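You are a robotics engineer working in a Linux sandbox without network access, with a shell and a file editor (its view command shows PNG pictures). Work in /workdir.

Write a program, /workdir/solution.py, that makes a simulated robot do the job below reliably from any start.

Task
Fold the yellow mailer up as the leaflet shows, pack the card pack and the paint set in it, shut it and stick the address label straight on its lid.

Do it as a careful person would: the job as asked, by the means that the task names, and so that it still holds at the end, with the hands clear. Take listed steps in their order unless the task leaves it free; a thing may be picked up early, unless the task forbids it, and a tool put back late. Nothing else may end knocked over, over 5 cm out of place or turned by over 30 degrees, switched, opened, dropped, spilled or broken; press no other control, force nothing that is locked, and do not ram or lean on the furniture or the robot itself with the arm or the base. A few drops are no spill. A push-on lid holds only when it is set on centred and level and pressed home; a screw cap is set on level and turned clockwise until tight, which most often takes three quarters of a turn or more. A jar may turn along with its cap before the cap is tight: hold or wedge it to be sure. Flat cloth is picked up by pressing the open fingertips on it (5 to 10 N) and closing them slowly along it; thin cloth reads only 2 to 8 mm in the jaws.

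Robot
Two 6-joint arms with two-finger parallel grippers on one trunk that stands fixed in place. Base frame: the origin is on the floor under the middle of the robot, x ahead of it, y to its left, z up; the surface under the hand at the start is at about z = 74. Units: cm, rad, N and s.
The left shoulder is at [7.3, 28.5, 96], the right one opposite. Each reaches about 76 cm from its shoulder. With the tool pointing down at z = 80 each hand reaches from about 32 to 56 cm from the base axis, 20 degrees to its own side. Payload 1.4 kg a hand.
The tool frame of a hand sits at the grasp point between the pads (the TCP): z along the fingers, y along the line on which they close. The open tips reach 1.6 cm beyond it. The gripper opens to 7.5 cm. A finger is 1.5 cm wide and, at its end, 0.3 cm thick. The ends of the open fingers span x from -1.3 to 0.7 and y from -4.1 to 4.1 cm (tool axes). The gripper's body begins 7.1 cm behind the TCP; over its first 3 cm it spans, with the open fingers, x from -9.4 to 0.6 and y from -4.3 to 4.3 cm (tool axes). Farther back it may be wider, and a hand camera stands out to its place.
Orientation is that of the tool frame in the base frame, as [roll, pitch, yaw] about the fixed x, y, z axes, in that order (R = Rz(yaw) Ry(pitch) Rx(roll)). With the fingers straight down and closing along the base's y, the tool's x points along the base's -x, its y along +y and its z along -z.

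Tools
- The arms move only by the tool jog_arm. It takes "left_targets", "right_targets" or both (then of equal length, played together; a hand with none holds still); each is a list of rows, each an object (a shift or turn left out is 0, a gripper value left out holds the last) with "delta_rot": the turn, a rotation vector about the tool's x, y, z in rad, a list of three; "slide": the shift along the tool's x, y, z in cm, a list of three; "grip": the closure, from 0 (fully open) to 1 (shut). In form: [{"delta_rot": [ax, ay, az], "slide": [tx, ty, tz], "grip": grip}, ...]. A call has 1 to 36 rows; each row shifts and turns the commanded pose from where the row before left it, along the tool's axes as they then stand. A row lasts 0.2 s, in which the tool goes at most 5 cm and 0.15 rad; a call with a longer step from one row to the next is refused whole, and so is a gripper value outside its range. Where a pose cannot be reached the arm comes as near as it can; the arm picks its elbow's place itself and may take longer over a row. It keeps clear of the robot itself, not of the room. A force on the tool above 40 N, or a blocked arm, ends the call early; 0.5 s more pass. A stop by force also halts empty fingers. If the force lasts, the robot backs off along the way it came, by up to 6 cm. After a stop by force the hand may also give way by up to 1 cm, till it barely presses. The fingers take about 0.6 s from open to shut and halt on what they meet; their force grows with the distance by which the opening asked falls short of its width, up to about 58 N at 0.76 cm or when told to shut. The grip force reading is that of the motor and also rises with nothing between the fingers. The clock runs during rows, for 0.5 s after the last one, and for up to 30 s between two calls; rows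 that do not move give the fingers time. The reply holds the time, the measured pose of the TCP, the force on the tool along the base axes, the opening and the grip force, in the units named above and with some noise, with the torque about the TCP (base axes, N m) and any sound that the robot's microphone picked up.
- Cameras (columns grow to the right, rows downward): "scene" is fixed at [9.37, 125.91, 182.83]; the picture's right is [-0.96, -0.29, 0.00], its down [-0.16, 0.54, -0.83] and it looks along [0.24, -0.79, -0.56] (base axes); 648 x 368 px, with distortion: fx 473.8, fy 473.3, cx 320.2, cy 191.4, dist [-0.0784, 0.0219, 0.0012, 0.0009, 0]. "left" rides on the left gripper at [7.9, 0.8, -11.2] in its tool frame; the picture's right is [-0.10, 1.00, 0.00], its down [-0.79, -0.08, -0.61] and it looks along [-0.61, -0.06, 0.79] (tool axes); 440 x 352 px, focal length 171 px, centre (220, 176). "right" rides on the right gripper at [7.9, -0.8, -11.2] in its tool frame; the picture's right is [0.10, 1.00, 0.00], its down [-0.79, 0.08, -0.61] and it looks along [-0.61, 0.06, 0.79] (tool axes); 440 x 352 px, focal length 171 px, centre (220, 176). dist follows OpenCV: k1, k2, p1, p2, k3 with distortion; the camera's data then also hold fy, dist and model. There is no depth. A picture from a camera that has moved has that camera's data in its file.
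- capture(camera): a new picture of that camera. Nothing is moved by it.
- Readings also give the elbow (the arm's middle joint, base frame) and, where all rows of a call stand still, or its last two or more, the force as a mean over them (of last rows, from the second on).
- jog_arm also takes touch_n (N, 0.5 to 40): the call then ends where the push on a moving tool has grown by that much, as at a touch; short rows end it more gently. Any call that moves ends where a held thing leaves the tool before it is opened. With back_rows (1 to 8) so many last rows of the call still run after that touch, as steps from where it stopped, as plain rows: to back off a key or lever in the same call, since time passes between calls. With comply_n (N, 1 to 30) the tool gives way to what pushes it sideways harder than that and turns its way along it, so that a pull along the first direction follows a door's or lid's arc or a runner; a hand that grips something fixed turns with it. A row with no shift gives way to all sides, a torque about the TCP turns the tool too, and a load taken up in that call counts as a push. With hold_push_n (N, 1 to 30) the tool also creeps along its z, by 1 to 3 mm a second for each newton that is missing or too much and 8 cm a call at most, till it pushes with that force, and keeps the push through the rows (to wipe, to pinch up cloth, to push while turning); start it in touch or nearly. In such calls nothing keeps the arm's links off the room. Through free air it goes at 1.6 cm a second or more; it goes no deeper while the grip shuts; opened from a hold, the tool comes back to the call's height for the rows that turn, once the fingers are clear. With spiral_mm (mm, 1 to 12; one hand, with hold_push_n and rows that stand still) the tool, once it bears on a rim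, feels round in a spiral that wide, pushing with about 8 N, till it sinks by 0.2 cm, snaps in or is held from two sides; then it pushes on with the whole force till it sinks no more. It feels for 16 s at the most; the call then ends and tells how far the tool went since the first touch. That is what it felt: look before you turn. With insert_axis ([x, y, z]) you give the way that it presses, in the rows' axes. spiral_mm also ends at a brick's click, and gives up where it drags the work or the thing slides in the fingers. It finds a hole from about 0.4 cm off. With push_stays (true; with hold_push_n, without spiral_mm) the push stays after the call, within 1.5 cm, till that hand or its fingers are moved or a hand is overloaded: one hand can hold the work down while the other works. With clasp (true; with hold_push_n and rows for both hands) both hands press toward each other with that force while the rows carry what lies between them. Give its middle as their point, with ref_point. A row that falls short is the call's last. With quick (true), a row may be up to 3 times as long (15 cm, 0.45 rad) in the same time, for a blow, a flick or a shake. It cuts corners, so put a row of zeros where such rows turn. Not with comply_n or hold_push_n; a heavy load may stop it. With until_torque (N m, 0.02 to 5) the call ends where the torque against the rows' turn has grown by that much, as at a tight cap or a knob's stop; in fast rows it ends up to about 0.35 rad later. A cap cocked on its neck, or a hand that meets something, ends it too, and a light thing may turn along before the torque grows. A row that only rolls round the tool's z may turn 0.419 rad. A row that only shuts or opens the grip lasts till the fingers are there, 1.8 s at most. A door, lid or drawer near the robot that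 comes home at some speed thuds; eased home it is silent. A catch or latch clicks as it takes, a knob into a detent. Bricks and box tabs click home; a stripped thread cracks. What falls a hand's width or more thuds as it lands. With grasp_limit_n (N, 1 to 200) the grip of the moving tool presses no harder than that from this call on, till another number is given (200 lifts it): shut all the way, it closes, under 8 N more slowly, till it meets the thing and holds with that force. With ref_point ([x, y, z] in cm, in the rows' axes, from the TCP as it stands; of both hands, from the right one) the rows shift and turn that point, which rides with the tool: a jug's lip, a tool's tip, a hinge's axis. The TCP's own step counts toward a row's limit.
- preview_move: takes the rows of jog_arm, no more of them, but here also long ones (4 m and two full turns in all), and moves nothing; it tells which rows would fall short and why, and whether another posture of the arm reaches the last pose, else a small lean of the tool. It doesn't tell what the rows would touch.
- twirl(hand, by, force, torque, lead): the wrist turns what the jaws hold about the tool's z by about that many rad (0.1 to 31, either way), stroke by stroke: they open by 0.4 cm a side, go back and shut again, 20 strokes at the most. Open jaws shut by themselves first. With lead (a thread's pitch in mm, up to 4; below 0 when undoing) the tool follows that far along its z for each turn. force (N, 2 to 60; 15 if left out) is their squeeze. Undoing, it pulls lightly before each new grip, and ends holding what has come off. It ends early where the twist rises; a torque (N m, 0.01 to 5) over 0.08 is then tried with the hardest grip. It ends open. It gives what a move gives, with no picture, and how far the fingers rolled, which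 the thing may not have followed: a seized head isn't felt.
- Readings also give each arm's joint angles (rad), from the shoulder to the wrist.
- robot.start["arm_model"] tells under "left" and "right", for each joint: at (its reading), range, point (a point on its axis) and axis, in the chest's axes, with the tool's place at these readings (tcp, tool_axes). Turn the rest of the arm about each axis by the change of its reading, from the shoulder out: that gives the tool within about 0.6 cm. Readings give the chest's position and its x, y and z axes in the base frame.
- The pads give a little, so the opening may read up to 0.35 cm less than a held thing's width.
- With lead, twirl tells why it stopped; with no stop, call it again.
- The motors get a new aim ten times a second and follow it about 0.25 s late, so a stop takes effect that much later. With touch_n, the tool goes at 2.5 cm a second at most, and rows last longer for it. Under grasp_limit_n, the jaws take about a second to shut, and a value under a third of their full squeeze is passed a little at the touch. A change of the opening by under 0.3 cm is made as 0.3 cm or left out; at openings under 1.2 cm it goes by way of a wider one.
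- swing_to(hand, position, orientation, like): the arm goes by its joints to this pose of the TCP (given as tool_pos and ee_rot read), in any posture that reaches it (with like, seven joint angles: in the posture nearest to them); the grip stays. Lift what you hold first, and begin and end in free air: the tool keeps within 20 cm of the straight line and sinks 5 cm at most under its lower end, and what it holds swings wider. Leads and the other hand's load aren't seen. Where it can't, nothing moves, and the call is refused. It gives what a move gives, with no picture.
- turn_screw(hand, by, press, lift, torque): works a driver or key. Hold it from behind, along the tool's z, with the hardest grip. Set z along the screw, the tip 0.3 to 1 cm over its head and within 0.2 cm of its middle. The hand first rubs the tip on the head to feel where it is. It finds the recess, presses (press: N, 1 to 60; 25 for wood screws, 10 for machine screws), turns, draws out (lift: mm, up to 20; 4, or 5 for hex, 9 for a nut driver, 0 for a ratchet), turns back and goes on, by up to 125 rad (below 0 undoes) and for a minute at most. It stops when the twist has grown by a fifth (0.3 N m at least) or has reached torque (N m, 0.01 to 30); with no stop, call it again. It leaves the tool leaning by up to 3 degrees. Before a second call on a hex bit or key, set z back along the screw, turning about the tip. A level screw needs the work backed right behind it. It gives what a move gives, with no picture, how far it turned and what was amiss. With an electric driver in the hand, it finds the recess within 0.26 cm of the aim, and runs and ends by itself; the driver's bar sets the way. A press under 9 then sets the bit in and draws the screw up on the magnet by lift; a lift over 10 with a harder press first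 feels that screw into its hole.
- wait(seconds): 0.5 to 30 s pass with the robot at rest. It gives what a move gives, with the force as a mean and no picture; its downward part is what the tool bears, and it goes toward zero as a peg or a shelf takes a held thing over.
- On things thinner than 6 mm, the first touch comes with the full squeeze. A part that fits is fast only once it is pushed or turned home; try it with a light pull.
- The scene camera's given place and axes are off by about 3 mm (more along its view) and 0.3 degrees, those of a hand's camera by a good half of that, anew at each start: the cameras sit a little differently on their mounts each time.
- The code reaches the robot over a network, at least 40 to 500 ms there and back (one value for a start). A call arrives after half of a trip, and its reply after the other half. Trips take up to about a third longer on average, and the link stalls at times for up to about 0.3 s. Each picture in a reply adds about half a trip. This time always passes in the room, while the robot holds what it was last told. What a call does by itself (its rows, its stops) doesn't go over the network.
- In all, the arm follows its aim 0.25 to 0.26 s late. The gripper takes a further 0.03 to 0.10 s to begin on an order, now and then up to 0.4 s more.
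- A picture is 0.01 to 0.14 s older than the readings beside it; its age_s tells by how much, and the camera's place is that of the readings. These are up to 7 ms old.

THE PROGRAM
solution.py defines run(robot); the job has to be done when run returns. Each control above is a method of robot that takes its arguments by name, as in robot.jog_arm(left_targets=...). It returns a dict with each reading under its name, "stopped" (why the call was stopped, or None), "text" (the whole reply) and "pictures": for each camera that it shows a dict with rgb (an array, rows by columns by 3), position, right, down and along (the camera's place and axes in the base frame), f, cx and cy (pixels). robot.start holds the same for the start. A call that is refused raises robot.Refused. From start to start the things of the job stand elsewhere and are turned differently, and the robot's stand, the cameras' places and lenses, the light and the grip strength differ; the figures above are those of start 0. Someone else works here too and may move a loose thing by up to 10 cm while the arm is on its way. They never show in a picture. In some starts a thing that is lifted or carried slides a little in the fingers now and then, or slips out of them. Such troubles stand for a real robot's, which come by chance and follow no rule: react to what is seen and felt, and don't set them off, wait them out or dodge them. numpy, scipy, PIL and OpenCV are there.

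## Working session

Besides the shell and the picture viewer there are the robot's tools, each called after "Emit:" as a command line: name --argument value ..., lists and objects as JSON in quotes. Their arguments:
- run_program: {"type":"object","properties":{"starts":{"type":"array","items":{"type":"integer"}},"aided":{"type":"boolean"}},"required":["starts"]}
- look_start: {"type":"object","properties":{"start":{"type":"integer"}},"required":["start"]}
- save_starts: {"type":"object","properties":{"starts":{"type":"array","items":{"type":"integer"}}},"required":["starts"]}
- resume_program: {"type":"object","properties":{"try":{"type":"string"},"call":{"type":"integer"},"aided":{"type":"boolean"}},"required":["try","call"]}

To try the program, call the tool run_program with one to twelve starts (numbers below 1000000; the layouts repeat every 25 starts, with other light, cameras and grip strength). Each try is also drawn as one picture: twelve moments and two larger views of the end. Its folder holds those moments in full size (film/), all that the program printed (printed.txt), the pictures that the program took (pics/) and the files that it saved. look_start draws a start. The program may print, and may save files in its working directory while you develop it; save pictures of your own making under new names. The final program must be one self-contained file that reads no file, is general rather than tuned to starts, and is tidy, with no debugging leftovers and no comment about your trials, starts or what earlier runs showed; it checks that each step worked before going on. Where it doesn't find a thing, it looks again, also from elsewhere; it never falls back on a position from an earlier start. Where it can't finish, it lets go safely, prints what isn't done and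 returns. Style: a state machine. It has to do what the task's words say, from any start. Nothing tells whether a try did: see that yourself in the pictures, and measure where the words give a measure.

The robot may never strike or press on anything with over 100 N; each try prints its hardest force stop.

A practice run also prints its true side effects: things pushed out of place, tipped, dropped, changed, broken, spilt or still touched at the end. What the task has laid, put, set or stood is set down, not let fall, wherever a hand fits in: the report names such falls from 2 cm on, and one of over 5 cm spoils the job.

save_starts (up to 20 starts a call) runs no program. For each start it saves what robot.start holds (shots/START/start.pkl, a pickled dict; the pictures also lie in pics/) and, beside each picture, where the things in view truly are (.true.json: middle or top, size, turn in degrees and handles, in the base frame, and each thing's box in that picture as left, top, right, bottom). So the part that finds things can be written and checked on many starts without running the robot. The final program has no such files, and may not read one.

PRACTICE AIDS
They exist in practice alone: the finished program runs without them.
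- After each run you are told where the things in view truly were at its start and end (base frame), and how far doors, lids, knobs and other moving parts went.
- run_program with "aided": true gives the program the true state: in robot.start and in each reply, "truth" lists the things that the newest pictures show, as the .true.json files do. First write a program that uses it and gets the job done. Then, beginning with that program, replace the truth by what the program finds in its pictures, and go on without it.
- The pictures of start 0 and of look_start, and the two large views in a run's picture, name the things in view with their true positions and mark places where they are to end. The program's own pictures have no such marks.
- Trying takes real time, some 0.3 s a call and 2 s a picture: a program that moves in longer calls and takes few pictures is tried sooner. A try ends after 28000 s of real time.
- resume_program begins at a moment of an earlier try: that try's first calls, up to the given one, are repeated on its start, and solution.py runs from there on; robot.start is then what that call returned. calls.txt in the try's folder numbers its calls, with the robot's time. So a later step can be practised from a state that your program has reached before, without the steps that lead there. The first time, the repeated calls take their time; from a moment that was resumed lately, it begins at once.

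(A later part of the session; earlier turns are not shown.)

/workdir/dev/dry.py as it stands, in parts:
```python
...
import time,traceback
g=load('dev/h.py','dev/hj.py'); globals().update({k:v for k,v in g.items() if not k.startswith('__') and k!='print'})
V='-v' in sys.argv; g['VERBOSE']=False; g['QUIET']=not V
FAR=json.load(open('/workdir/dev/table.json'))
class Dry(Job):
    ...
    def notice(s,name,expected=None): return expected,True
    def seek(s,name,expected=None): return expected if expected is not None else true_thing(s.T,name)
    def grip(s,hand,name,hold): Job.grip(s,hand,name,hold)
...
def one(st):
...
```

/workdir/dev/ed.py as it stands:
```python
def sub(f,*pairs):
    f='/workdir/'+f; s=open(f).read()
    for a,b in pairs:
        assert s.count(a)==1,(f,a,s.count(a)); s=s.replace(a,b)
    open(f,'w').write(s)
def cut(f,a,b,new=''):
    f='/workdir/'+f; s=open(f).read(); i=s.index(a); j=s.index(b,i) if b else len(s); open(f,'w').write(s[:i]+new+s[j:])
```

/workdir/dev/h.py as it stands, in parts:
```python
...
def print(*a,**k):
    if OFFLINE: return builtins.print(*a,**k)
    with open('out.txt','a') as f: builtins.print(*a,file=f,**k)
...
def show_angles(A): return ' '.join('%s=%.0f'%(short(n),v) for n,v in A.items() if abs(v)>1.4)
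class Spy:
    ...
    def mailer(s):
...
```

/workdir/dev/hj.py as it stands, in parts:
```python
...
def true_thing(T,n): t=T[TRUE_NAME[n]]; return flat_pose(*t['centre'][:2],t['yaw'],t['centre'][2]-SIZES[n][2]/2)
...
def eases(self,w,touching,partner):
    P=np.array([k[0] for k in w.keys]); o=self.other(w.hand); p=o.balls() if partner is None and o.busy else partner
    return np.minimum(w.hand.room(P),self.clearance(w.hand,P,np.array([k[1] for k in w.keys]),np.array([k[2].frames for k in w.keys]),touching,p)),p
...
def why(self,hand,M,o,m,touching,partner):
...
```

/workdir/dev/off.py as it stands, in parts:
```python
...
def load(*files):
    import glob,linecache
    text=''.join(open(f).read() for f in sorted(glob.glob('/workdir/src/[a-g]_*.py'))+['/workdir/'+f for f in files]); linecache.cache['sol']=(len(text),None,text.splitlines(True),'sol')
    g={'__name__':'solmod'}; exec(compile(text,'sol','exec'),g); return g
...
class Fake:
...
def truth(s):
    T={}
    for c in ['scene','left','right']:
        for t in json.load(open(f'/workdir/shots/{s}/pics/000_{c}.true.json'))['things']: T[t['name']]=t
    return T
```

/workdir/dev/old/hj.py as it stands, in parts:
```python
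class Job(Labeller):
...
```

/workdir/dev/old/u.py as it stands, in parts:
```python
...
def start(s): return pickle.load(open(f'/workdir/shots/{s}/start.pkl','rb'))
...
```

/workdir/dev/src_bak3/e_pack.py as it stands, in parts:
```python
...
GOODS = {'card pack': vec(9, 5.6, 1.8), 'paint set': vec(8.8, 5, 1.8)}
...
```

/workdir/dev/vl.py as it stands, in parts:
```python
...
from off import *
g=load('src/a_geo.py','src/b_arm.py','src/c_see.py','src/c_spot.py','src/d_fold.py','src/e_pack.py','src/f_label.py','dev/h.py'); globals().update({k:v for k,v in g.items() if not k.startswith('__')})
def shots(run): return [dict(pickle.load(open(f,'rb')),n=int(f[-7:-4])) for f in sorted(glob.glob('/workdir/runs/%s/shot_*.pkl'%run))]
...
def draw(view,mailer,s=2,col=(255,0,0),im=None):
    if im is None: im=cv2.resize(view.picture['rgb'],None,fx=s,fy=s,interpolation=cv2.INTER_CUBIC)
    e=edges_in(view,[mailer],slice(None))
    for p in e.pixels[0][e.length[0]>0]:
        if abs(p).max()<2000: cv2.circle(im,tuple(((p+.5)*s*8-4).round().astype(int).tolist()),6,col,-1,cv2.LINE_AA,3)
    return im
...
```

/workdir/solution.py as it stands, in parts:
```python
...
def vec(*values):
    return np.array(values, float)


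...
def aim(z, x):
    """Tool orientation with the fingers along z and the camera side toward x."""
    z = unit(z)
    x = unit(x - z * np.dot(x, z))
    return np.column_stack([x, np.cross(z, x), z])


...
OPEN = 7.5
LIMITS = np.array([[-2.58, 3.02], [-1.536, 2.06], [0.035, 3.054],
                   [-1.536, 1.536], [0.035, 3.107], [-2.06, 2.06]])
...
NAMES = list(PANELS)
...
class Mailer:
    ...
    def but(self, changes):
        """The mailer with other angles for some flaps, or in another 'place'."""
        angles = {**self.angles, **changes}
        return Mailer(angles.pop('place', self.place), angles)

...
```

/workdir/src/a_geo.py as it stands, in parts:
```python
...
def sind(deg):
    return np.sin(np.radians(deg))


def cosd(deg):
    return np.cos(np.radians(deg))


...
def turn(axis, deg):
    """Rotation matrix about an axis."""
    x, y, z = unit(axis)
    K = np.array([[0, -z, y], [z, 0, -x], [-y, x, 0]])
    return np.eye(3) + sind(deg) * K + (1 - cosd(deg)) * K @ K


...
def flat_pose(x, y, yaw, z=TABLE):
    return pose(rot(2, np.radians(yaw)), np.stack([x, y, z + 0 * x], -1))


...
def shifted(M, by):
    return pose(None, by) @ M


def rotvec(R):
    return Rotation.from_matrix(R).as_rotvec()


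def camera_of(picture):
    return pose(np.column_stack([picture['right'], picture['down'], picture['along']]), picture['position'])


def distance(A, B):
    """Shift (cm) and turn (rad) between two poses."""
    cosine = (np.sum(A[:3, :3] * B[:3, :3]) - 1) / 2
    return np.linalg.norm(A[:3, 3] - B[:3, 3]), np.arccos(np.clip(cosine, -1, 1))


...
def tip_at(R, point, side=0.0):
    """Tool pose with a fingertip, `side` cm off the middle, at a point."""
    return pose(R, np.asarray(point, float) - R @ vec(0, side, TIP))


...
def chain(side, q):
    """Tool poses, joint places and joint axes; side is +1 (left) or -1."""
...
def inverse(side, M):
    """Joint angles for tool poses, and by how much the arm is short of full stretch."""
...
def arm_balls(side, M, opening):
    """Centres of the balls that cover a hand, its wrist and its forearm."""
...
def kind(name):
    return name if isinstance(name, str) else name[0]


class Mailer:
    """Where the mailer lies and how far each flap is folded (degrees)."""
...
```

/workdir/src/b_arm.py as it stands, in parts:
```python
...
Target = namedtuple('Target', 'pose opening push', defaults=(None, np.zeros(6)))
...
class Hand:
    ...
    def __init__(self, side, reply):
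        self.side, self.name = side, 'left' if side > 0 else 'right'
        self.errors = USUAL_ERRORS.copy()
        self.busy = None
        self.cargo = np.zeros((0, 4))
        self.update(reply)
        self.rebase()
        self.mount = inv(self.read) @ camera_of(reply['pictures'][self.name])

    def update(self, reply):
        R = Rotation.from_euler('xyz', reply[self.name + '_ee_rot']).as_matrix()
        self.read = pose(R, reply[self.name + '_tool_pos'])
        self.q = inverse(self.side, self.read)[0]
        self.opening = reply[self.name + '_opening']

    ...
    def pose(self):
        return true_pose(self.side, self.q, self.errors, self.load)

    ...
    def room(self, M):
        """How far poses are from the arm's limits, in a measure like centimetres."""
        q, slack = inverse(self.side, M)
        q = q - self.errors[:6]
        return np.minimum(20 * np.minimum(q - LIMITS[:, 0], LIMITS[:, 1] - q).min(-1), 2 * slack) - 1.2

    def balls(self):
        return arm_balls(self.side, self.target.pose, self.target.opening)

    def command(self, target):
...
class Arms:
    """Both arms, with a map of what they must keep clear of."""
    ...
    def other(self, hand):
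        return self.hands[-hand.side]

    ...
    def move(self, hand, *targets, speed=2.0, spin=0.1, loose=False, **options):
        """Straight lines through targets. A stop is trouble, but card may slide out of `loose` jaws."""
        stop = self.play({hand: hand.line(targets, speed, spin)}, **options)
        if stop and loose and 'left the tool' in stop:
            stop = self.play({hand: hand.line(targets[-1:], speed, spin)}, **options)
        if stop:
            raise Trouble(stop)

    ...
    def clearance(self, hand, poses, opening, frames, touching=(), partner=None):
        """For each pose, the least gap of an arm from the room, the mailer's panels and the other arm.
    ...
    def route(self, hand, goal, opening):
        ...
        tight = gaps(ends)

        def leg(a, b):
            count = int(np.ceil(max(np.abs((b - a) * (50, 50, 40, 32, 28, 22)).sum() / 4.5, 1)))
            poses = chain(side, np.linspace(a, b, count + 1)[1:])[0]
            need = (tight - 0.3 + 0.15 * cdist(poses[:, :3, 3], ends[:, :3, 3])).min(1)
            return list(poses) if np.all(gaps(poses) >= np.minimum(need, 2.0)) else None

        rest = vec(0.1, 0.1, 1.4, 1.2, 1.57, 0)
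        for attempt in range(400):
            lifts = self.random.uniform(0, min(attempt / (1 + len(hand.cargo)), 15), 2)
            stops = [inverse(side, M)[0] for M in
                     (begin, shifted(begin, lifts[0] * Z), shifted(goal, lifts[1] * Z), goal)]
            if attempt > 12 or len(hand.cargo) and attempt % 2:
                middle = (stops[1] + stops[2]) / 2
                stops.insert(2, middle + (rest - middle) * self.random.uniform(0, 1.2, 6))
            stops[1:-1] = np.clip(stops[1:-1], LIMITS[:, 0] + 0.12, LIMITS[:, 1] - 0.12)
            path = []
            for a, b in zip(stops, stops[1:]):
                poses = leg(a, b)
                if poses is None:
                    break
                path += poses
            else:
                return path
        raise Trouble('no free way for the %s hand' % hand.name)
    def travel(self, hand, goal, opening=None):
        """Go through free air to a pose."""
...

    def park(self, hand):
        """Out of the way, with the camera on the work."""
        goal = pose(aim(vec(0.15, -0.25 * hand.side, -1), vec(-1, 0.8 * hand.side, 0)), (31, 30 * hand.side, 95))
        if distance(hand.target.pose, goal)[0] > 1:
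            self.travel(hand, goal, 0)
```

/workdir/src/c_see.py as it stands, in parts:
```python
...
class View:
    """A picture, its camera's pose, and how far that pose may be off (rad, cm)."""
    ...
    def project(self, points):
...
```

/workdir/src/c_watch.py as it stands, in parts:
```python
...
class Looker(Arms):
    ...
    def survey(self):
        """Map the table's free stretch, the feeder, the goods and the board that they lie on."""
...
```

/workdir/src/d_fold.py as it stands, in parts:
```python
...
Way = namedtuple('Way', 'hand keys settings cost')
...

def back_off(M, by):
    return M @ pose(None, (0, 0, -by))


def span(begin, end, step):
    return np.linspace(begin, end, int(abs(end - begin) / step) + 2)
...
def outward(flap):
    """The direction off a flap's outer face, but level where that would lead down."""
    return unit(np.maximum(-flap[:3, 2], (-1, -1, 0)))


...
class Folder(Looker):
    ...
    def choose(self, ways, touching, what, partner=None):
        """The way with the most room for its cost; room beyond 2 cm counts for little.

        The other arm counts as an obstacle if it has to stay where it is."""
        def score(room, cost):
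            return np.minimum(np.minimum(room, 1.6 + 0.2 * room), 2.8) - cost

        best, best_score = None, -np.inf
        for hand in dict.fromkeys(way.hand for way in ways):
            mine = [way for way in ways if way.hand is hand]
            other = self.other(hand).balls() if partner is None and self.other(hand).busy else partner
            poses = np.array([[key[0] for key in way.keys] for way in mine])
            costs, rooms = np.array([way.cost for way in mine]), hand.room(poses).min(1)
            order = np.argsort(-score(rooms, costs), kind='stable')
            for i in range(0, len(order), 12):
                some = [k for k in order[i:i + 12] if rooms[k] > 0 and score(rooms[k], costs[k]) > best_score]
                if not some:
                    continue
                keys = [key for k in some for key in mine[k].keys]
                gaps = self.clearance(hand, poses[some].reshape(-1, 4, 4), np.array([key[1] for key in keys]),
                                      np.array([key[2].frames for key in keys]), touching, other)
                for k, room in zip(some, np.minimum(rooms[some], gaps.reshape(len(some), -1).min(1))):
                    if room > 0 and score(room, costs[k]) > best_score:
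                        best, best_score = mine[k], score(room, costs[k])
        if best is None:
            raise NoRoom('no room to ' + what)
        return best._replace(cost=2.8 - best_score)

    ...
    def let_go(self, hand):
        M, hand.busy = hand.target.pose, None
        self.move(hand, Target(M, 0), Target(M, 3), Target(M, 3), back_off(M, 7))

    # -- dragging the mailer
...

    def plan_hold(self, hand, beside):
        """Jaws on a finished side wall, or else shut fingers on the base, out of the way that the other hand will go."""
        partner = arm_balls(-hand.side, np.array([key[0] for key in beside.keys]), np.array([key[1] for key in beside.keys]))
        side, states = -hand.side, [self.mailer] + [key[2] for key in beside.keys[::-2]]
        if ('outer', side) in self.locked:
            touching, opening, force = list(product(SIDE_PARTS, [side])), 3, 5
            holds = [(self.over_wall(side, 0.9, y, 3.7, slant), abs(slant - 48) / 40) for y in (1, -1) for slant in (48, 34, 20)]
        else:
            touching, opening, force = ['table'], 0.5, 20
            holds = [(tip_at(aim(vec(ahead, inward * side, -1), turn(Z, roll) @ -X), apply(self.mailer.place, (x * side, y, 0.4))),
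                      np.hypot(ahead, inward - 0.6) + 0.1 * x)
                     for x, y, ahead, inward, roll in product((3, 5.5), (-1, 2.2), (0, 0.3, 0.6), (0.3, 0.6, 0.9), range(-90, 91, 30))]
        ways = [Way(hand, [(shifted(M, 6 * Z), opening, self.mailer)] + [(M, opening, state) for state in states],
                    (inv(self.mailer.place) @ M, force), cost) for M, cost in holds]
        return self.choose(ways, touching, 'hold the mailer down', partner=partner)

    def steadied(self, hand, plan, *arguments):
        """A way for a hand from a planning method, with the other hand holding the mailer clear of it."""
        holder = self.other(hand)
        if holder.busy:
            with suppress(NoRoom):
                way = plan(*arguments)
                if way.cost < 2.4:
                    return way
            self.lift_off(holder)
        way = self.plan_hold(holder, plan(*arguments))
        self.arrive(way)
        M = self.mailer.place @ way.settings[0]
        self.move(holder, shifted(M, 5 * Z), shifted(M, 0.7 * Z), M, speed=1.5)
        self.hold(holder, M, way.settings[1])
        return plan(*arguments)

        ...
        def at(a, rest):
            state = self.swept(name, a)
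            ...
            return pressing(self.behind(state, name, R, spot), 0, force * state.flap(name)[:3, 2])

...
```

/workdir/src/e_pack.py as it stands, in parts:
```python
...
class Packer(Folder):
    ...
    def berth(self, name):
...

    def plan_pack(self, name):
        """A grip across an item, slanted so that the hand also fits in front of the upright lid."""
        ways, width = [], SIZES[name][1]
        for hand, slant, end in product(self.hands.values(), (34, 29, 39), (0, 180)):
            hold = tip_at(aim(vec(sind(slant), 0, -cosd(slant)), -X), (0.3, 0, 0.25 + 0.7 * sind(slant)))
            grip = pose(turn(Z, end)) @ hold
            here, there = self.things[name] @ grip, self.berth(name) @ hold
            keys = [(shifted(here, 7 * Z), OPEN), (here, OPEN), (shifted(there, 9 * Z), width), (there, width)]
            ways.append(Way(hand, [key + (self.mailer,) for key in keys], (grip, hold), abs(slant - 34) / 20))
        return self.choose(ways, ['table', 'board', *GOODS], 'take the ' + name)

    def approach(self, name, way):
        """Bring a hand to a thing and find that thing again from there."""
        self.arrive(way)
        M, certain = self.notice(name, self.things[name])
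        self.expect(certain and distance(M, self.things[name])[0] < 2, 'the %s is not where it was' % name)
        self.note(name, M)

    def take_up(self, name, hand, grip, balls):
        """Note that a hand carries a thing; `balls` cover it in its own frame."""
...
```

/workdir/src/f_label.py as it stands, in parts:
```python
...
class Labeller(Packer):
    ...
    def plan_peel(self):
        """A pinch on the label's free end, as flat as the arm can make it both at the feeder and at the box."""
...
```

View /workdir/v/a.png

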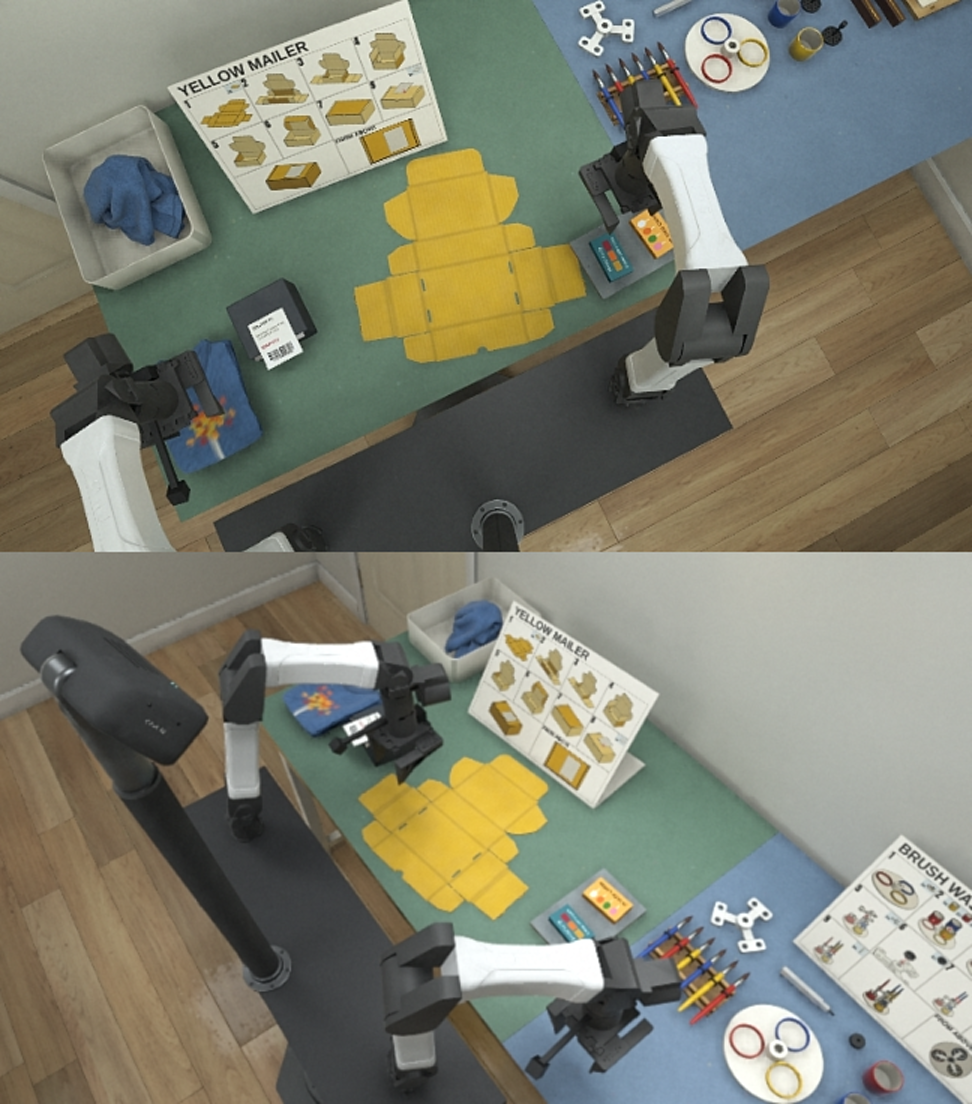

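```bash
cd /workdir/dev; python3 - <<'E'
from off import *
g=load(); globals().update({k:v for k,v in g.items() if not k.startswith('__')})
def ray(st,px):
    p=pickle.load(open('/workdir/shots/%d/start.pkl'%st,'rb'))['pictures']['scene']; v=View(p,camera_of(p))
    return lambda z: least_squares(lambda xy: v.project(np.r_[xy,z])-px,(10,0)).x.round(1)
for st,name,px in ((18,'front right',(685,310)),(18,'back right',(733,427)),(18,'front left',(214,521)),(17,'front left',(266,767-552))):
    r=ray(st,np.array(px)/1.5-.5); print(st,name,[(z,r(z)) for z in (85,89.3,92)])
E
grep -n "trunk" /workdir/dev/old/*.py /workdir/dev/src_bak1/*.py | head -8 | cut -c1-200
```

```text
18 front right [(85, array([ 13.9, -45.3])), (89.3, array([ 14.1, -43.7])), (92, array([ 14.3, -42.7]))]
18 back right [(85, array([ -7.7, -43.3])), (89.3, array([ -6.5, -41.8])), (92, array([ -5.8, -40.8]))]
18 front left [(85, array([16.1, 43.9])), (89.3, array([16.2, 41.7])), (92, array([16.3, 40.3]))]
17 front left [(85, array([16.1, 43.4])), (89.3, array([15.5, 39.5])), (92, array([15., 37.]))]
/workdir/dev/src_bak1/b_arm.py:96:            'trunk': block(flat_pose(0, 0, 0, 60), (35, 90, 29.5)),
```

```bash
cd /workdir/dev; python3 - <<'E'
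from off import *
g=load(); globals().update({k:v for k,v in g.items() if not k.startswith('__')})
Vs=[]
for st in range(25):
    p=pickle.load(open('/workdir/shots/%d/start.pkl'%st,'rb'))['pictures']['scene']; Vs.append(View(p,camera_of(p)))
ims=[]
for z in (86,88,90):
    G=np.stack(np.meshgrid(np.arange(25,-10,-.1),np.arange(50,-50,-.1),z,indexing='ij'),-1)[:,:,0]
    A=[]
    for v in Vs:
        px=v.project(G); ok=(px>0).all(-1)&(px<(647,367)).all(-1); A.append(np.where(ok,v.at(v.rgb[...,1],px),np.nan))
    im=np.nan_to_num(np.nanmedian(A,0)).clip(0,127)*2; ims.append(im.astype(np.uint8))
    print(z,[ (25-.1*i,int(np.nanmedian(im[i,420:580]))) for i in range(70,120,5)])
cv2.imwrite('/workdir/v/a.png',np.vstack(ims))
E
```

```text
86 [(18.0, 211), (17.5, 179), (17.0, 140), (16.5, 123), (16.0, 118), (15.5, 115), (15.0, 113), (14.5, 114), (14.0, 114), (13.5, 115)]
88 [(18.0, 182), (17.5, 172), (17.0, 155), (16.5, 120), (16.0, 115), (15.5, 115), (15.0, 115), (14.5, 114), (14.0, 113), (13.5, 112)]
90 [(18.0, 189), (17.5, 176), (17.0, 140), (16.5, 119), (16.0, 121), (15.5, 120), (15.0, 115), (14.5, 113), (14.0, 114), (13.5, 113)]
```

View /workdir/v/a.png

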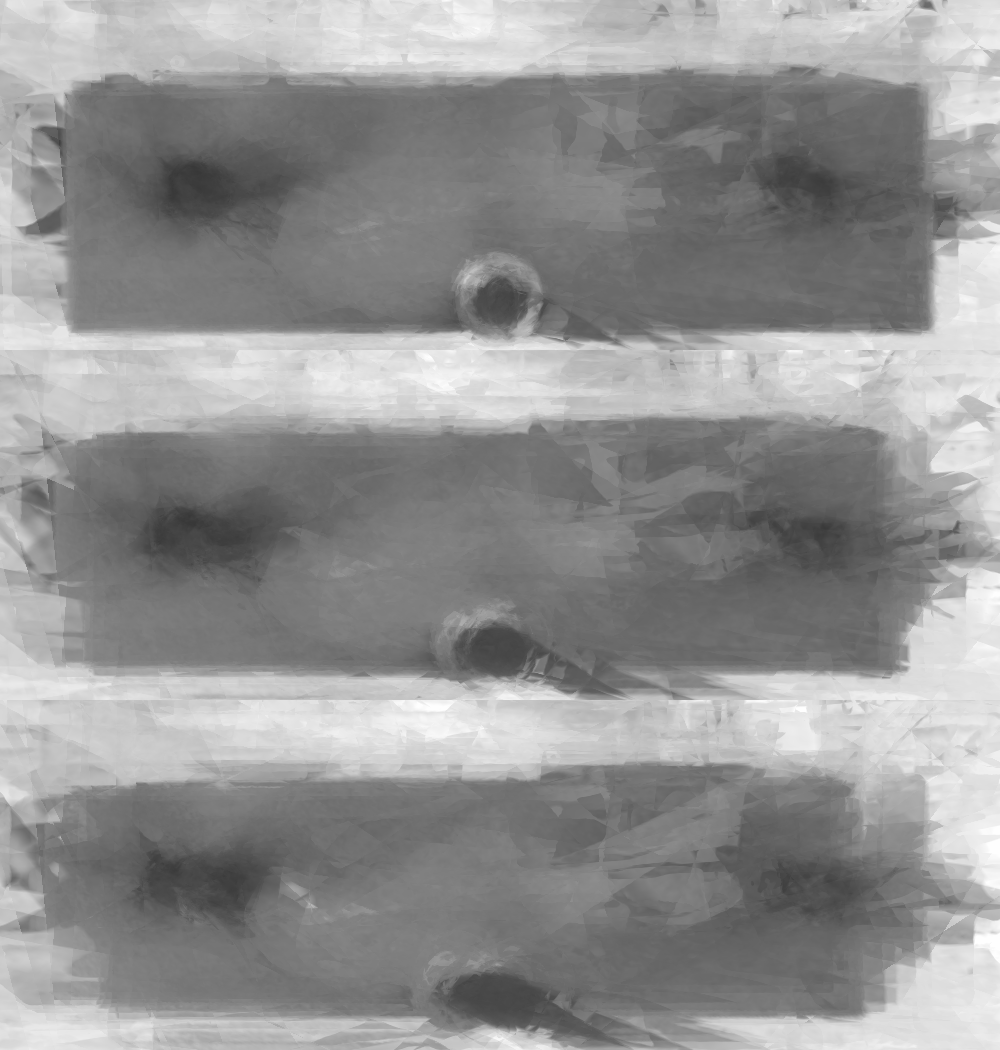

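```bash
cd /workdir/dev; python3 - <<'E'
from ed import *
sub('src/b_arm.py',("(35, 90, 29.5)","(34.5, 87, 26.5)"))
cut('src/e_pack.py','    def plan_pack(self, name):','    def approach(','''    def plan_pack(self, name):
        """A grip across an item. The hand has to slant to fit in front of the upright lid.

        Near the robot it picks with less slant and the item pivots as it lands; far off it leans outward."""
        ways, width = [], SIZES[name][1]

        def across(slant, lean):
            R = turn(X, lean) @ aim(vec(sind(slant), 0, -cosd(slant)), -X)
            return tip_at(R, (0.3, 0, 0.25 + 0.7 * sind(slant) + 2.2 * abs(sind(lean))))

        for slant, lean, end in product((34, 29, 39, 20, 10, 2), (0, 6, -6, 12, -12), (0, 180)):
            grip, hold = pose(turn(Z, end)) @ across(slant, lean), across(max(slant, 29), lean)
            here, there = self.things[name] @ grip, self.berth(name) @ hold
            keys = [(shifted(back_off(here, 4), 2 * Z), OPEN), (here, OPEN), (shifted(there, 9 * Z), width), (there, width)]
            ways += [Way(hand, [key + (self.mailer,) for key in keys], (grip, hold), abs(slant - 34) / 20 + abs(lean) / 9)
                     for hand in self.hands.values()]
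        return self.choose(ways, ['table', 'board', *GOODS], 'take the ' + name)

''')
E
cat > p1.py <<'E'
from dry import *
import dry
for st in range(25):
    T=truth(st); job=Dry(Spy(Fake(g,st))); job.T=T
    for n in SIZES: job.things[n]=true_thing(T,n)
    g['free_table']=lambda v:FAR[str(st)]; job.mailer=Mailer(flat_pose(40,0,-90),{n:90 for n in NAMES if kind(n) not in('base','lid','tuck','wing')}); job.survey(); g['QUIET']=False; print(st)
    for n in GOODS:
        try: job.plan_pack(n)
        except Trouble: pass
    job.mailer=job.mailer.but({'lid':90,'tuck':90,('wing',1):90,('wing',-1):90})
    try: job.plan_peel()
    except Trouble: pass
E
python3 p1.py | sed 's/xy [-0-9.]* [-0-9.]* //g' | cut -c1-150 | awk '{ if ($0 ~ /^[0-9]+$/) print; else if ($0 !~ /cost (0|1|2\.[0-2])/ || $0 ~ /label/) print}'
```

```text
0
 > take the label left (62, 0, -1) cost 1.7 k4 Rw/finger9:5.5 table/finger0:7.1
1
 > take the label left (46, 0, -1) cost 1.5 k4 Rw/finger9:4.2 trunk/link1:5.7
2
 > take the label left (46, 0, -1) cost 1.5 k4 Rw/finger9:4.2 trunk/link1:5.7
3
 > take the card pack right (yaw -0 tilt 29, yaw 180 tilt 29) cost 2.3 k0 trunk/cam:0.7 j3:7.8
 > take the label left (62, 20, -1) cost 4.0 k1 j6:0.8 trunk/body:4.0
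4
  best [ 9.   5.9  9.9 -0.6 -1.2] left (38, 20, 1) j6:-1.2 Lw/finger9:1.3
5
 > take the label left (46, 0, -1) cost 1.5 k4 Rw/finger9:4.2 trunk/link1:5.7
6
 > take the label left (54, 0, -1) cost 2.0 k0 j6:2.9 trunk/finger12:7.3
7
 > take the label left (46, 0, -1) cost 1.5 k4 Rw/finger9:4.2 trunk/link1:5.7
8
 > take the label left (62, 0, -1) cost 1.9 k1 j3:4.4 trunk/finger10:5.7
9
 > take the label left (46, 0, -1) cost 1.5 k4 Rw/finger9:4.2 trunk/link1:5.7
10
 > take the card pack right (yaw -0 tilt 10, yaw 180 tilt 29) cost 3.1 k3 Rr/finger7:0.9 table/cam:6.5
 > take the label left (46, 0, -1) cost 1.5 k4 Rw/finger9:4.2 trunk/link1:5.7
11
 > take the label left (46, 0, -1) cost 1.5 k4 Rw/finger9:4.2 trunk/link1:5.7
12
 > take the label left (62, 0, -1) cost 1.7 k4 Rw/finger9:5.5 table/finger0:7.1
13
 > take the label left (62, 0, -1) cost 1.7 k1 j3:5.4 trunk/finger12:6.1
14
 > take the label right (38, 0, 1) cost 1.6 k4 trunk/link1:2.9 Lw/finger12:3.2
15
 > take the card pack right (yaw -0 tilt 29, yaw 180 tilt 29) cost 2.5 k1 trunk/cam:0.6 j3:5.9
 > take the label left (62, 20, -1) cost 3.1 k3 j4:1.7 reach:2.6
16
 > take the label left (54, 0, -1) cost 1.7 k0 j6:4.1 trunk/finger12:7.3
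17
 > take the label left (54, 20, -1) cost 2.5 k4 Rw/finger9:2.6 table/finger0:7.1
18
 > take the paint set right (yaw 180 tilt 2, yaw 180 tilt 29) cost 3.7 k3 Li/finger7:0.7 table/cam:6.5
 > take the label left (46, 0, -1) cost 1.5 k4 Rw/finger9:4.2 trunk/link1:5.7
19
 > take the paint set right (yaw 180 tilt 29, yaw 180 tilt 29) cost 2.3 k3 Li/finger7:0.7 table/cam:6.5
 > take the label left (62, 20, -1) cost 3.1 k3 j4:1.7 reach:2.6
20
 > take the label left (54, 0, -1) cost 1.6 k4 Rw/finger9:4.9 table/finger0:6.9
21
 > take the label left (46, 0, -1) cost 1.5 k4 Rw/finger9:4.2 trunk/link1:5.7
22
 > take the label left (46, 0, -1) cost 1.5 k4 Rw/finger9:4.2 trunk/link1:5.7
23
 > take the paint set right (yaw -0 tilt 20, yaw 180 tilt 29) cost 2.8 k3 Li/finger7:0.7 table/cam:6.5
 > take the label right (46, 0, 1) cost 1.5 k4 Lw/finger9:4.2 trunk/link1:5.7
24
 > take the label left (38, 0, -1) cost 1.6 k4 trunk/link1:2.9 Rw/finger12:3.2
```

```bash
cd /workdir/dev; sed -i 's/s.m=getattr(s,.thing.,None) or .3;/s.m=getattr(s,"thing",None) or .3;/' off.py; ./all "0 2 5 6 7 9 10 11" "14 16 17 18 20 21 23 12"
```

```text
start 0 45.9 -10.2 -168 [29.0, 79.0]
crease the front wall: no free way for the right hand.
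  drags ['39.0 -11.0 -75 fr'] | undone None cpu 33 sim 780
start 2 48.1 -11.2 -112 [29.0, 81.0]
  drags ['38.0 -6.0 -75 fr'] | undone None cpu 23 sim 758
start 5 43.7 -10.3 -114 [28.0, 77.0]
  drags ['39.0 -12.0 -85 fr', '39.0 -8.0 -80 fr Ri Li Rbe Lbe'] | undone None cpu 29 sim 766
start 6 39.2 -15.2 -58 [24.0, 81.0]
  drags ['41.0 -8.0 -80 fr'] | undone None cpu 28 sim 742
start 7 40.0 -17.0 -70 [29.0, 77.0]
  drags ['41.0 -8.0 -100 fr Ri Li Rbe Lbe', '39.0 3.0 -75 fr Ri Li Rbe Lbe'] | undone None cpu 43 sim 765
start 9 40.5 -1.9 -127 [24.0, 72.0]
fold the left wing: no room to hold the mailer down.
  drags ['40.0 -3.0 -90 fr Ri Li Rbe Lbe', '39.0 3.0 -100 fr Ri Li Rbe Lbe'] | undone None cpu 40 sim 815
start 10 41.2 -6.3 -79 [24.0, 70.0]
stand the front wall up: no free way for the right hand.
  drags ['40.0 -9.0 -75 fr'] | undone None cpu 19 sim 765
start 11 46.0 -7.9 -119 [28.0, 68.0]
  drags ['38.0 -7.0 -80 fr'] | undone None cpu 25 sim 762
start 14 48.9 -10.4 -113 [28.0, 75.0]
  drags ['39.0 -10.0 -90 fr', '39.0 0.0 -75 fr Ri Li Rbe Lbe'] | undone None cpu 29 sim 773
start 16 45.8 -15.0 -119 [23.0, 69.0]
  drags ['39.0 -14.0 -90 fr', '39.0 0.0 -105 fr Ri Li Rbe Lbe'] | undone None cpu 28 sim 768
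start 17 39.6 10.6 -81 [23.0, 72.0]
      5 fold the right wing: no room to hold the mailer down.
  drags ['39.0 3.0 -100 fr', '41.0 3.0 -90 fr Ri Li Rbe Lbe'] | undone fold the right wing cpu 48 sim 632
start 18 34.6 -13.4 -104 [18.0, 66.0]
  drags ['41.0 -4.0 -90 fr Ri Li Rbe Lbe', '41.0 -5.0 -80 fr Ri Li Rbe Lbe'] | undone None cpu 46 sim 787
start 20 43.2 -6.2 -119 [24.0, 76.0]
      5 fold the left wing: no room to hold the mailer down.
  drags ['37.0 -6.0 -75 fr', '39.0 -8.0 -90 fr Ri Li Rbe Lbe'] | undone fold the left wing cpu 52 sim 605
start 21 44.4 3.1 -106 [28.0, 76.0]
pack the paint set: no free way for the right hand.
51, in note
    self.obstacles[name] = block(M, SIZES[name])
                           ~~~~~^^^^^^^^^^^^^^^^
  File "sol", line 433, in block
    return inv(M @ pose(None, (0, 0, size[2] / 2))), vec(*size) / 2
               ~~^~~~~~~~~~~~~~~~~~~~~~~~~~~~~~~~~
ValueError: matmul: Input operand 0 does not have enough dimensions (has 0, gufunc core with signature (n?,k),(k,m?)->(n?,m?) requires 1)

  drags ['39.0 10.0 -90 fr'] | undone crash cpu 17 sim 553
start 23 27.9 -4.4 -97 [19.0, 69.0]
stand the front wall up: no free way for the right hand.
  drags ['35.0 -8.0 -75 Rbe', '39.0 -10.0 -75 Ri Rbe'] | undone None cpu 25 sim 793
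start 12 39.2 -0.8 43 [24.0, 72.0]
      5 pack the card pack: no free way for the left hand.
  drags ['41.0 0.0 -35 fr', '39.0 4.0 -115 fr', '40.0 5.0 -90 fr Ri Li Rbe Lbe', '39.0 0.0 -90 fr Ri Li Rbe Lbe'] | undone pack the card pack cpu 52 sim 618
```

```bash
cd /workdir/dev; cat >> hj.py <<'E'
_route=Arms.route
def _rt(self,hand,goal,opening):
    try: return _route(self,hand,goal,opening)
    except Trouble:
        o=max(opening,hand.target.opening); p=self.other(hand).balls(); qs=[inverse(hand.side,M)[0] for M in (hand.target.pose,goal)]
        print('  NOWAY',hand.name,qs[0],qs[1],hand.target.pose[:3,3],goal[:3,3],'cargo',len(hand.cargo),'|',' | '.join(why(self,hand,chain(hand.side,qs[0]*(1-t)+qs[1]*t)[0],o,self.mailer,[],p) for t in (0,.1,.3,.5,.7,.9,1)),show_angles(self.mailer.angles)); raise
Arms.route=_rt
E
sed -i "s/    def seek(s,name,expected=None): return expected\$/XX/" dry.py; grep -n "def seek" dry.py; (for s in 0 10 12; do python3 dry.py $s | grep -m1 NOWAY; done > /tmp/a & for s in 21 23; do python3 dry.py $s | grep -m1 NOWAY; done; for s in 17 20; do python3 dry.py -v $s | grep -m2 -B1 '  best'; done; wait); cat /tmp/a
```

```text
10:    def seek(s,name,expected=None): return expected if expected is not None else true_thing(s.T,name)
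  NOWAY right [-0.01  1.02  1.02  1.1   0.98 -1.56] [1.08 0.87 1.12 0.85 2.09 1.  ] [ 55.19 -24.89  80.57] [34.71 13.5  85.27] cargo 6 | board/finger0:4.8 table/finger0:5.9 | board/finger0:4.7 table/finger0:5.8 | table/finger0:6.3 board/finger0:6.5 | Rw/body:-0.1 table/finger0:7.3 | tu/link0:-2.1 reach:7.9 | tu/finger12:1.9 other:4.7 | other:2.4 trunk/cam:3.9 fr=90 ba=90 Rfe=90 Rbe=90 Ro=90 Rr=90 Ri=90 Lfe=90 Lbe=90 Lo=90 Lr=90 Li=90
  NOWAY right [1.03 1.1  0.63 1.46 1.91 0.75] [ 0.18  0.67  1.65  0.71  1.04 -0.25] [32.21  8.45 86.41] [ 42.55 -15.57  81.77] cargo 0 | j4:0.3 reach:0.7 | j4:1.8 reach:1.9 | Lbe/finger0:4.3 j4:4.8 | Lbe/finger0:4.0 j4:7.8 | ba/finger0:7.2 table/finger0:7.5 | Rbe/finger4:4.8 table/finger0:6.6 | Rbe/finger3:3.2 table/finger0:6.3 fr=63 Rbe=74 Ri=74 Lbe=74 Li=74
 > sweep a flap round right (yaw 113 tilt 31, (1, 4), 156) cost 2.3 k5 li/finger1:1.7 j6:6.4
  best [-1.3 -1.3 -1.3 -1.3 -1.3] left (xy -9.0 -2.2 yaw -90 tilt 48, 5) other:-1.3 fr/finger0:5.3
--
 > sweep a flap round right (yaw 113 tilt 31, (1, 4), 156) cost 2.3 k5 li/finger1:1.7 j6:6.4
  best [-1.3 -1.3 -1.3 -1.3 -1.3] left (xy -9.0 -2.2 yaw -90 tilt 48, 5) other:-1.3 fr/finger0:5.3
 > sweep a flap round left (yaw -113 tilt 31, (-1, 4), 156) cost 2.3 k5 li/finger1:1.7 j6:4.0
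  best [-1.3 -1.1 -1.1 -1.1 -1.1] right (xy 9.0 -2.2 yaw -90 tilt 48, 5) other:-1.3 Rw/finger1:1.9
--
 > sweep a flap round left (yaw -113 tilt 31, (-1, 4), 156) cost 2.3 k5 li/finger1:1.7 j6:4.0
  best [-1.3 -1.1 -1.1 -1.1 -1.1] right (xy 9.0 -2.2 yaw -90 tilt 48, 5) other:-1.3 Rw/finger1:1.9
  NOWAY right [ 0.92 -3.49  3.32  2.33  1.92 -1.21] [ 0.52 -0.1   2.74  0.07  1.47  1.81] [ 24.53 -21.39  80.99] [ 26.55 -11.29  82.82] cargo 0 | j2:-40.3 trunk/link6:-7.2 | j2:-33.5 trunk/link6:-7.8 | j2:-19.9 trunk/cam:-7.2 | j2:-6.4 trunk/finger0:-4.1 | trunk/finger0:-1.9 j3:1.6 | trunk/finger4:1.6 j3:3.9 | trunk/finger10:3.3 j6:3.8 fr=32
  NOWAY right [1.05 1.1  0.63 1.47 1.91 0.77] [ 0.2   0.71  1.59  0.73  1.04 -0.22] [31.27  8.93 86.41] [ 43.55 -14.57  81.77] cargo 0 | j4:0.2 reach:0.7 | j4:1.7 reach:1.8 | reach:4.6 j4:4.6 | Lbe/finger1:4.1 j4:7.6 | ba/finger0:7.1 table/finger0:7.4 | Rbe/finger4:5.0 table/finger0:6.6 | Rbe/finger3:3.2 table/finger0:6.3 fr=57 Rbe=74 Ri=74 Lbe=74 Li=74
  NOWAY left [ 0.73  0.2   2.3  -0.06  2.09  0.54] [ 1.1   1.08  0.88  0.62  1.37 -0.31] [38.81  9.   85.57] [ 31.1  -23.88  82.38] cargo 0 | tu/finger12:4.5 trunk/cam:5.8 | tu/finger12:3.2 trunk/cam:6.6 | tu/finger12:0.4 trunk/cam:8.2 | tu/finger12:0.1 trunk/cam:9.3 | Rw/finger9:3.6 other:4.4 | other:0.4 card pack/finger0:5.4 | other:-0.5 reach:4.0 fr=90 ba=90 Rfe=90 Rbe=90 Ro=90 Rr=90 Ri=90 Lfe=90 Lbe=90 Lo=90 Lr=90 Li=90Traceback (most recent call last):
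  File "/workdir/dev/dry.py", line 31, in <module>
    if a!='-v': one(int(a))
                ~~~^^^^^^^^
  File "/workdir/dev/dry.py", line 28, in one
    print('  drags',job.drags,'| undone',undone,'cpu %.0f sim %.0f'%(time.time()-t0,job.robot.time),flush=True)
    ~~~~~^^^^^^^^^^^^^^^^^^^^^^^^^^^^^^^^^^^^^^^^^^^^^^^^^^^^^^^^^^^^^^^^^^^^^^^^^^^^^^^^^^^^^^^^^^^^^^^^^^^^^^
BrokenPipeError: [Errno 32] Broken pipe
Exception ignored on flushing sys.stdout:
BrokenPipeError: [Errno 32] Broken pipe
Traceback (most recent call last):
  File "/workdir/dev/dry.py", line 31, in <module>
    if a!='-v': one(int(a))
                ~~~^^^^^^^^
  File "/workdir/dev/dry.py", line 28, in one
    print('  drags',job.drags,'| undone',undone,'cpu %.0f sim %.0f'%(time.time()-t0,job.robot.time),flush=True)
    ~~~~~^^^^^^^^^^^^^^^^^^^^^^^^^^^^^^^^^^^^^^^^^^^^^^^^^^^^^^^^^^^^^^^^^^^^^^^^^^^^^^^^^^^^^^^^^^^^^^^^^^^^^^
BrokenPipeError: [Errno 32] Broken pipe
Exception ignored on flushing sys.stdout:
BrokenPipeError: [Errno 32] Broken pipe
```

```bash
cd /workdir/dev; python3 - <<'E'
from ed import *
cut('src/b_arm.py',"        rest = vec(0.1, 0.1, 1.4","            stops[1:-1] = np.clip","""        draw, rest = self.random.uniform, vec(0.1, 0.1, 1.4, 1.2, 1.57, 0)
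        for attempt in range(400):
            lifts = draw(0, min(attempt / (1 + len(hand.cargo)), 15), 3)
            stops = [inverse(side, M)[0] for M in
                     (begin, shifted(begin, lifts[0] * Z), shifted(goal, lifts[1] * Z), goal)]
            middle = stops[1] + (stops[2] - stops[1]) * draw(0.2, 0.8)
            if attempt % 3 == 1:
                stops.insert(2, inverse(side, shifted(chain(side, middle)[0], (draw(-16, 2), draw(-6, 6), lifts[2])))[0])
            elif attempt % 3 == 2 and attempt > 12 * (1 + len(hand.cargo)):
                stops.insert(2, middle + (rest - middle) * draw(0, 1.2, 6))
""")
cut('src/b_arm.py',"    def park(self, hand):",None,'''    def park(self, hand):
        if distance(hand.target.pose, hand.parking)[0] > 1:
            self.travel(hand, hand.parking, 0)

    def withdraw(self, hand, M):
        """Draw the fingers back along themselves, and upward where the arm cannot go that far."""
        ends = np.array([shifted(back_off(M, by), (7 - by) * Z) for by in (7, 5, 3.5)])
        self.move(hand, back_off(M, 3), ends[np.minimum(hand.room(ends), 1).argmax()], loose=True)
''')
sub('src/b_arm.py',("        self.busy = None\n","        self.parking = pose(aim(vec(0.15, -0.25 * side, -1), vec(-1, 0.8 * side, 0)), (31, 30 * side, 95))\n        self.busy = None\n"),
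("""    def balls(self):
        return arm_balls(self.side, self.target.pose, self.target.opening)
""","""    def balls(self, M=None):
        return arm_balls(self.side, self.target.pose if M is None else M, self.target.opening)
"""))
sub('src/d_fold.py',("""def back_off(M, by):
    return M @ pose(None, (0, 0, -by))


""",""),
("""            other = self.other(hand).balls() if partner is None and self.other(hand).busy else partner
""","""            other = self.other(hand)
            balls = other.balls(None if other.busy else other.parking) if partner is None else partner
"""),("touching, other)","touching, balls)"),
("        The other arm counts as an obstacle if it has to stay where it is.","        The other arm is taken to be parked, unless it is busy or its way is given as `partner`."),
("""        self.move(hand, Target(M, 0), Target(M, 3), Target(M, 3), back_off(M, 7))
""","""        self.move(hand, Target(M, 0), Target(M, 3), Target(M, 3))
        self.withdraw(hand, M)
"""),
("""        partner = arm_balls(-hand.side, np.array([key[0] for key in beside.keys]), np.array([key[1] for key in beside.keys]))
        side, states = -hand.side, [self.mailer] + [key[2] for key in beside.keys[::-2]]
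""","""        side, partner, states = -hand.side, None, [self.mailer]
        if beside:
            poses, openings, mailers = zip(*beside.keys)
            partner, states = arm_balls(side, np.array(poses), np.array(openings)), states + list(mailers[::-2])
"""),("def plan_hold(self, hand, beside):","def plan_hold(self, hand, beside=None):"),
("""        way = self.plan_hold(holder, plan(*arguments))
""","""        beside = plan(*arguments)
        try:
            way = self.plan_hold(holder, beside)
        except NoRoom:
            way = self.plan_hold(holder)
"""))
sub('src/a_geo.py',("def rotvec(R):","def back_off(M, by):\n    return M @ pose(None, (0, 0, -by))\n\n\ndef rotvec(R):"))
sub('dev/hj.py',("p=o.balls() if partner is None and o.busy else partner","p=o.balls(None if o.busy else o.parking) if partner is None else partner"),
("show_angles(self.mailer.angles)); raise","show_angles(self.mailer.angles)); globals()['DBG']=deepcopy({**vars(self),'robot':None,'views':[]}),hand.side,goal,opening; raise"))
E
cat > p2.py <<'E'
from dry import *
one(int(sys.argv[1]))
if 'DBG' in g:
    d,side,goal,o=g['DBG']; job=Job.__new__(Job); vars(job).update(d); h=job.hands[side]
    qs=[inverse(side,M)[0] for M in (h.target.pose,goal)]; P=chain(side,np.linspace(*qs,20))[0]
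    print(job.clearance(h,P,max(o,h.target.opening),job.mailer.frames,partner=job.other(h).balls()), h.target.opening,o)
    for M in P[::2]: print(why(job,h,M,0,job.mailer,[],job.other(h).balls()))
E
python3 p2.py 10 | cut -c1-250
```

```text
start 10 41.2 -6.3 -79 [24.0, 70.0]
  NOWAY right [1.03 1.08 0.65 1.45 1.91 0.75] [ 0.2   0.71  1.59  0.73  1.04 -0.22] [32.22  8.22 86.62] [ 43.55 -14.57  81.77] cargo 0 | j4:0.5 reach:1.0 | j4:2.0 reach:2.1 | Lbe/finger1:4.8 j4:4.9 | Lbe/finger1:4.4 j4:7.7 | ba/finger0:7.2 table/fing
Could not stand the front wall up: no free way for the right hand.
  drags ['40.0 -9.0 -75 fr'] | undone None cpu 23 sim 775
[2.06 3.47 4.8  4.63 4.79 5.07 4.78 4.33 4.03 4.15 4.66 5.59 6.69 7.25 6.98 6.73 6.05 4.97 4.09 3.21] 3.0 0.5
j4:0.5 reach:1.0
j4:2.0 reach:2.1
reach:3.5 j4:3.6
Lbe/finger1:4.6 j4:5.1
Lbe/finger1:4.3 j4:6.6
Lbe/finger1:5.7 j4:8.1
ba/finger0:7.9 table/finger0:8.2
ba/finger0:7.4 table/finger0:7.7
ba/finger0:7.1 table/finger0:7.4
Rbe/finger4:5.4 table/finger0:7.1
```

```bash
cd /workdir/dev; python3 - <<'E'
from ed import *
cut('src/b_arm.py',"        draw, rest = self.random.uniform","            path = []","""        draw, rest, joints = self.random.uniform, vec(0.1, 0.1, 1.4, 1.2, 1.57, 0), inverse(side, ends)[0]
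        low, high = np.minimum(LIMITS[:, 0] + 0.12, joints.min(0)), np.maximum(LIMITS[:, 1] - 0.12, joints.max(0))
        for attempt in range(500):
            lifts = np.maximum(draw(-0.3, 1, 3), 0) * min(attempt / (1 + len(hand.cargo)), 15)
            stops = [inverse(side, shifted(M, lift * Z))[0] for M, lift in zip(ends, lifts)]
            middle = stops[0] + (stops[1] - stops[0]) * draw(0.2, 0.8)
            if attempt % 3 == 1:
                stops.insert(1, inverse(side, shifted(chain(side, middle)[0], (draw(-16, 2), draw(-6, 6), lifts[2])))[0])
            elif attempt % 3 == 2 and attempt > 12 * (1 + len(hand.cargo)):
                stops.insert(1, middle + (rest - middle) * draw(0, 1.2, 6))
            stops = [joints[0], *np.clip(stops, low, high), joints[1]]
""")
E
./all "0 10 12 9 3 4 19" "17 20 21 23 15 22 24"
```

```text
start 0 45.9 -10.2 -168 [29.0, 79.0]
  drags ['39.0 -11.0 -75 fr', '39.0 -6.0 -90 fr Ri Li Rbe Lbe'] | undone None cpu 25 sim 793
start 10 41.2 -6.3 -79 [24.0, 70.0]
  drags ['40.0 -9.0 -75 fr'] | undone None cpu 19 sim 765
start 12 39.2 -0.8 43 [24.0, 72.0]
  drags ['41.0 0.0 -35 fr', '39.0 4.0 -115 fr', '40.0 5.0 -90 fr Ri Li Rbe Lbe'] | undone None cpu 41 sim 819
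start 9 40.5 -1.9 -127 [24.0, 72.0]
  drags ['40.0 -3.0 -90 fr Ri Li Rbe Lbe'] | undone None cpu 29 sim 797
start 3 36.5 -7.1 -32 [20.0, 67.0]
  drags ['37.0 -4.0 -100 Rbe', '39.0 0.0 -90 fr Ri Li Rbe Lbe'] | undone None cpu 36 sim 789
start 4 36.9 -1.1 -111 [23.0, 70.0]
  drags ['39.0 0.0 -90 fr Ri Li Rbe Lbe', '39.0 3.0 -100 fr Ri Li Rbe Lbe'] | undone None cpu 40 sim 803
start 19 33.5 1.6 -88 [19.0, 62.0]
  drags ['40.0 1.0 -90 Ri'] | undone None cpu 23 sim 719
start 17 39.6 10.6 -81 [23.0, 72.0]
  drags ['39.0 3.0 -100 fr'] | undone None cpu 32 sim 786
start 20 43.2 -6.2 -119 [24.0, 76.0]
  drags ['37.0 -6.0 -75 fr', '39.0 -8.0 -90 fr Ri Li Rbe Lbe'] | undone None cpu 31 sim 759
start 21 44.4 3.1 -106 [28.0, 76.0]
  drags ['39.0 10.0 -90 fr'] | undone None cpu 19 sim 744
start 23 27.9 -4.4 -97 [19.0, 69.0]
  drags ['35.0 -8.0 -75 Rbe', '39.0 -10.0 -75 Ri Rbe'] | undone None cpu 23 sim 792
start 15 34.0 -2.0 -80 [19.0, 65.0]
  drags ['35.0 0.0 -90 fr Ri Li Rbe Lbe', '39.0 0.0 -90 fr Ri Li Rbe Lbe'] | undone None cpu 41 sim 792
start 22 45.4 -14.4 -66 [35.0, 82.0]
  drags ['41.0 -3.0 -100 fr Ri Li Rbe Lbe'] | undone None cpu 30 sim 746
start 24 40.6 3.6 -108 [29.0, 80.0]
  drags ['41.0 2.0 -90 fr Ri Li Rbe Lbe'] | undone None cpu 30 sim 769
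```

```bash
cd /workdir; dev/mk
```

```text
(no output)
```

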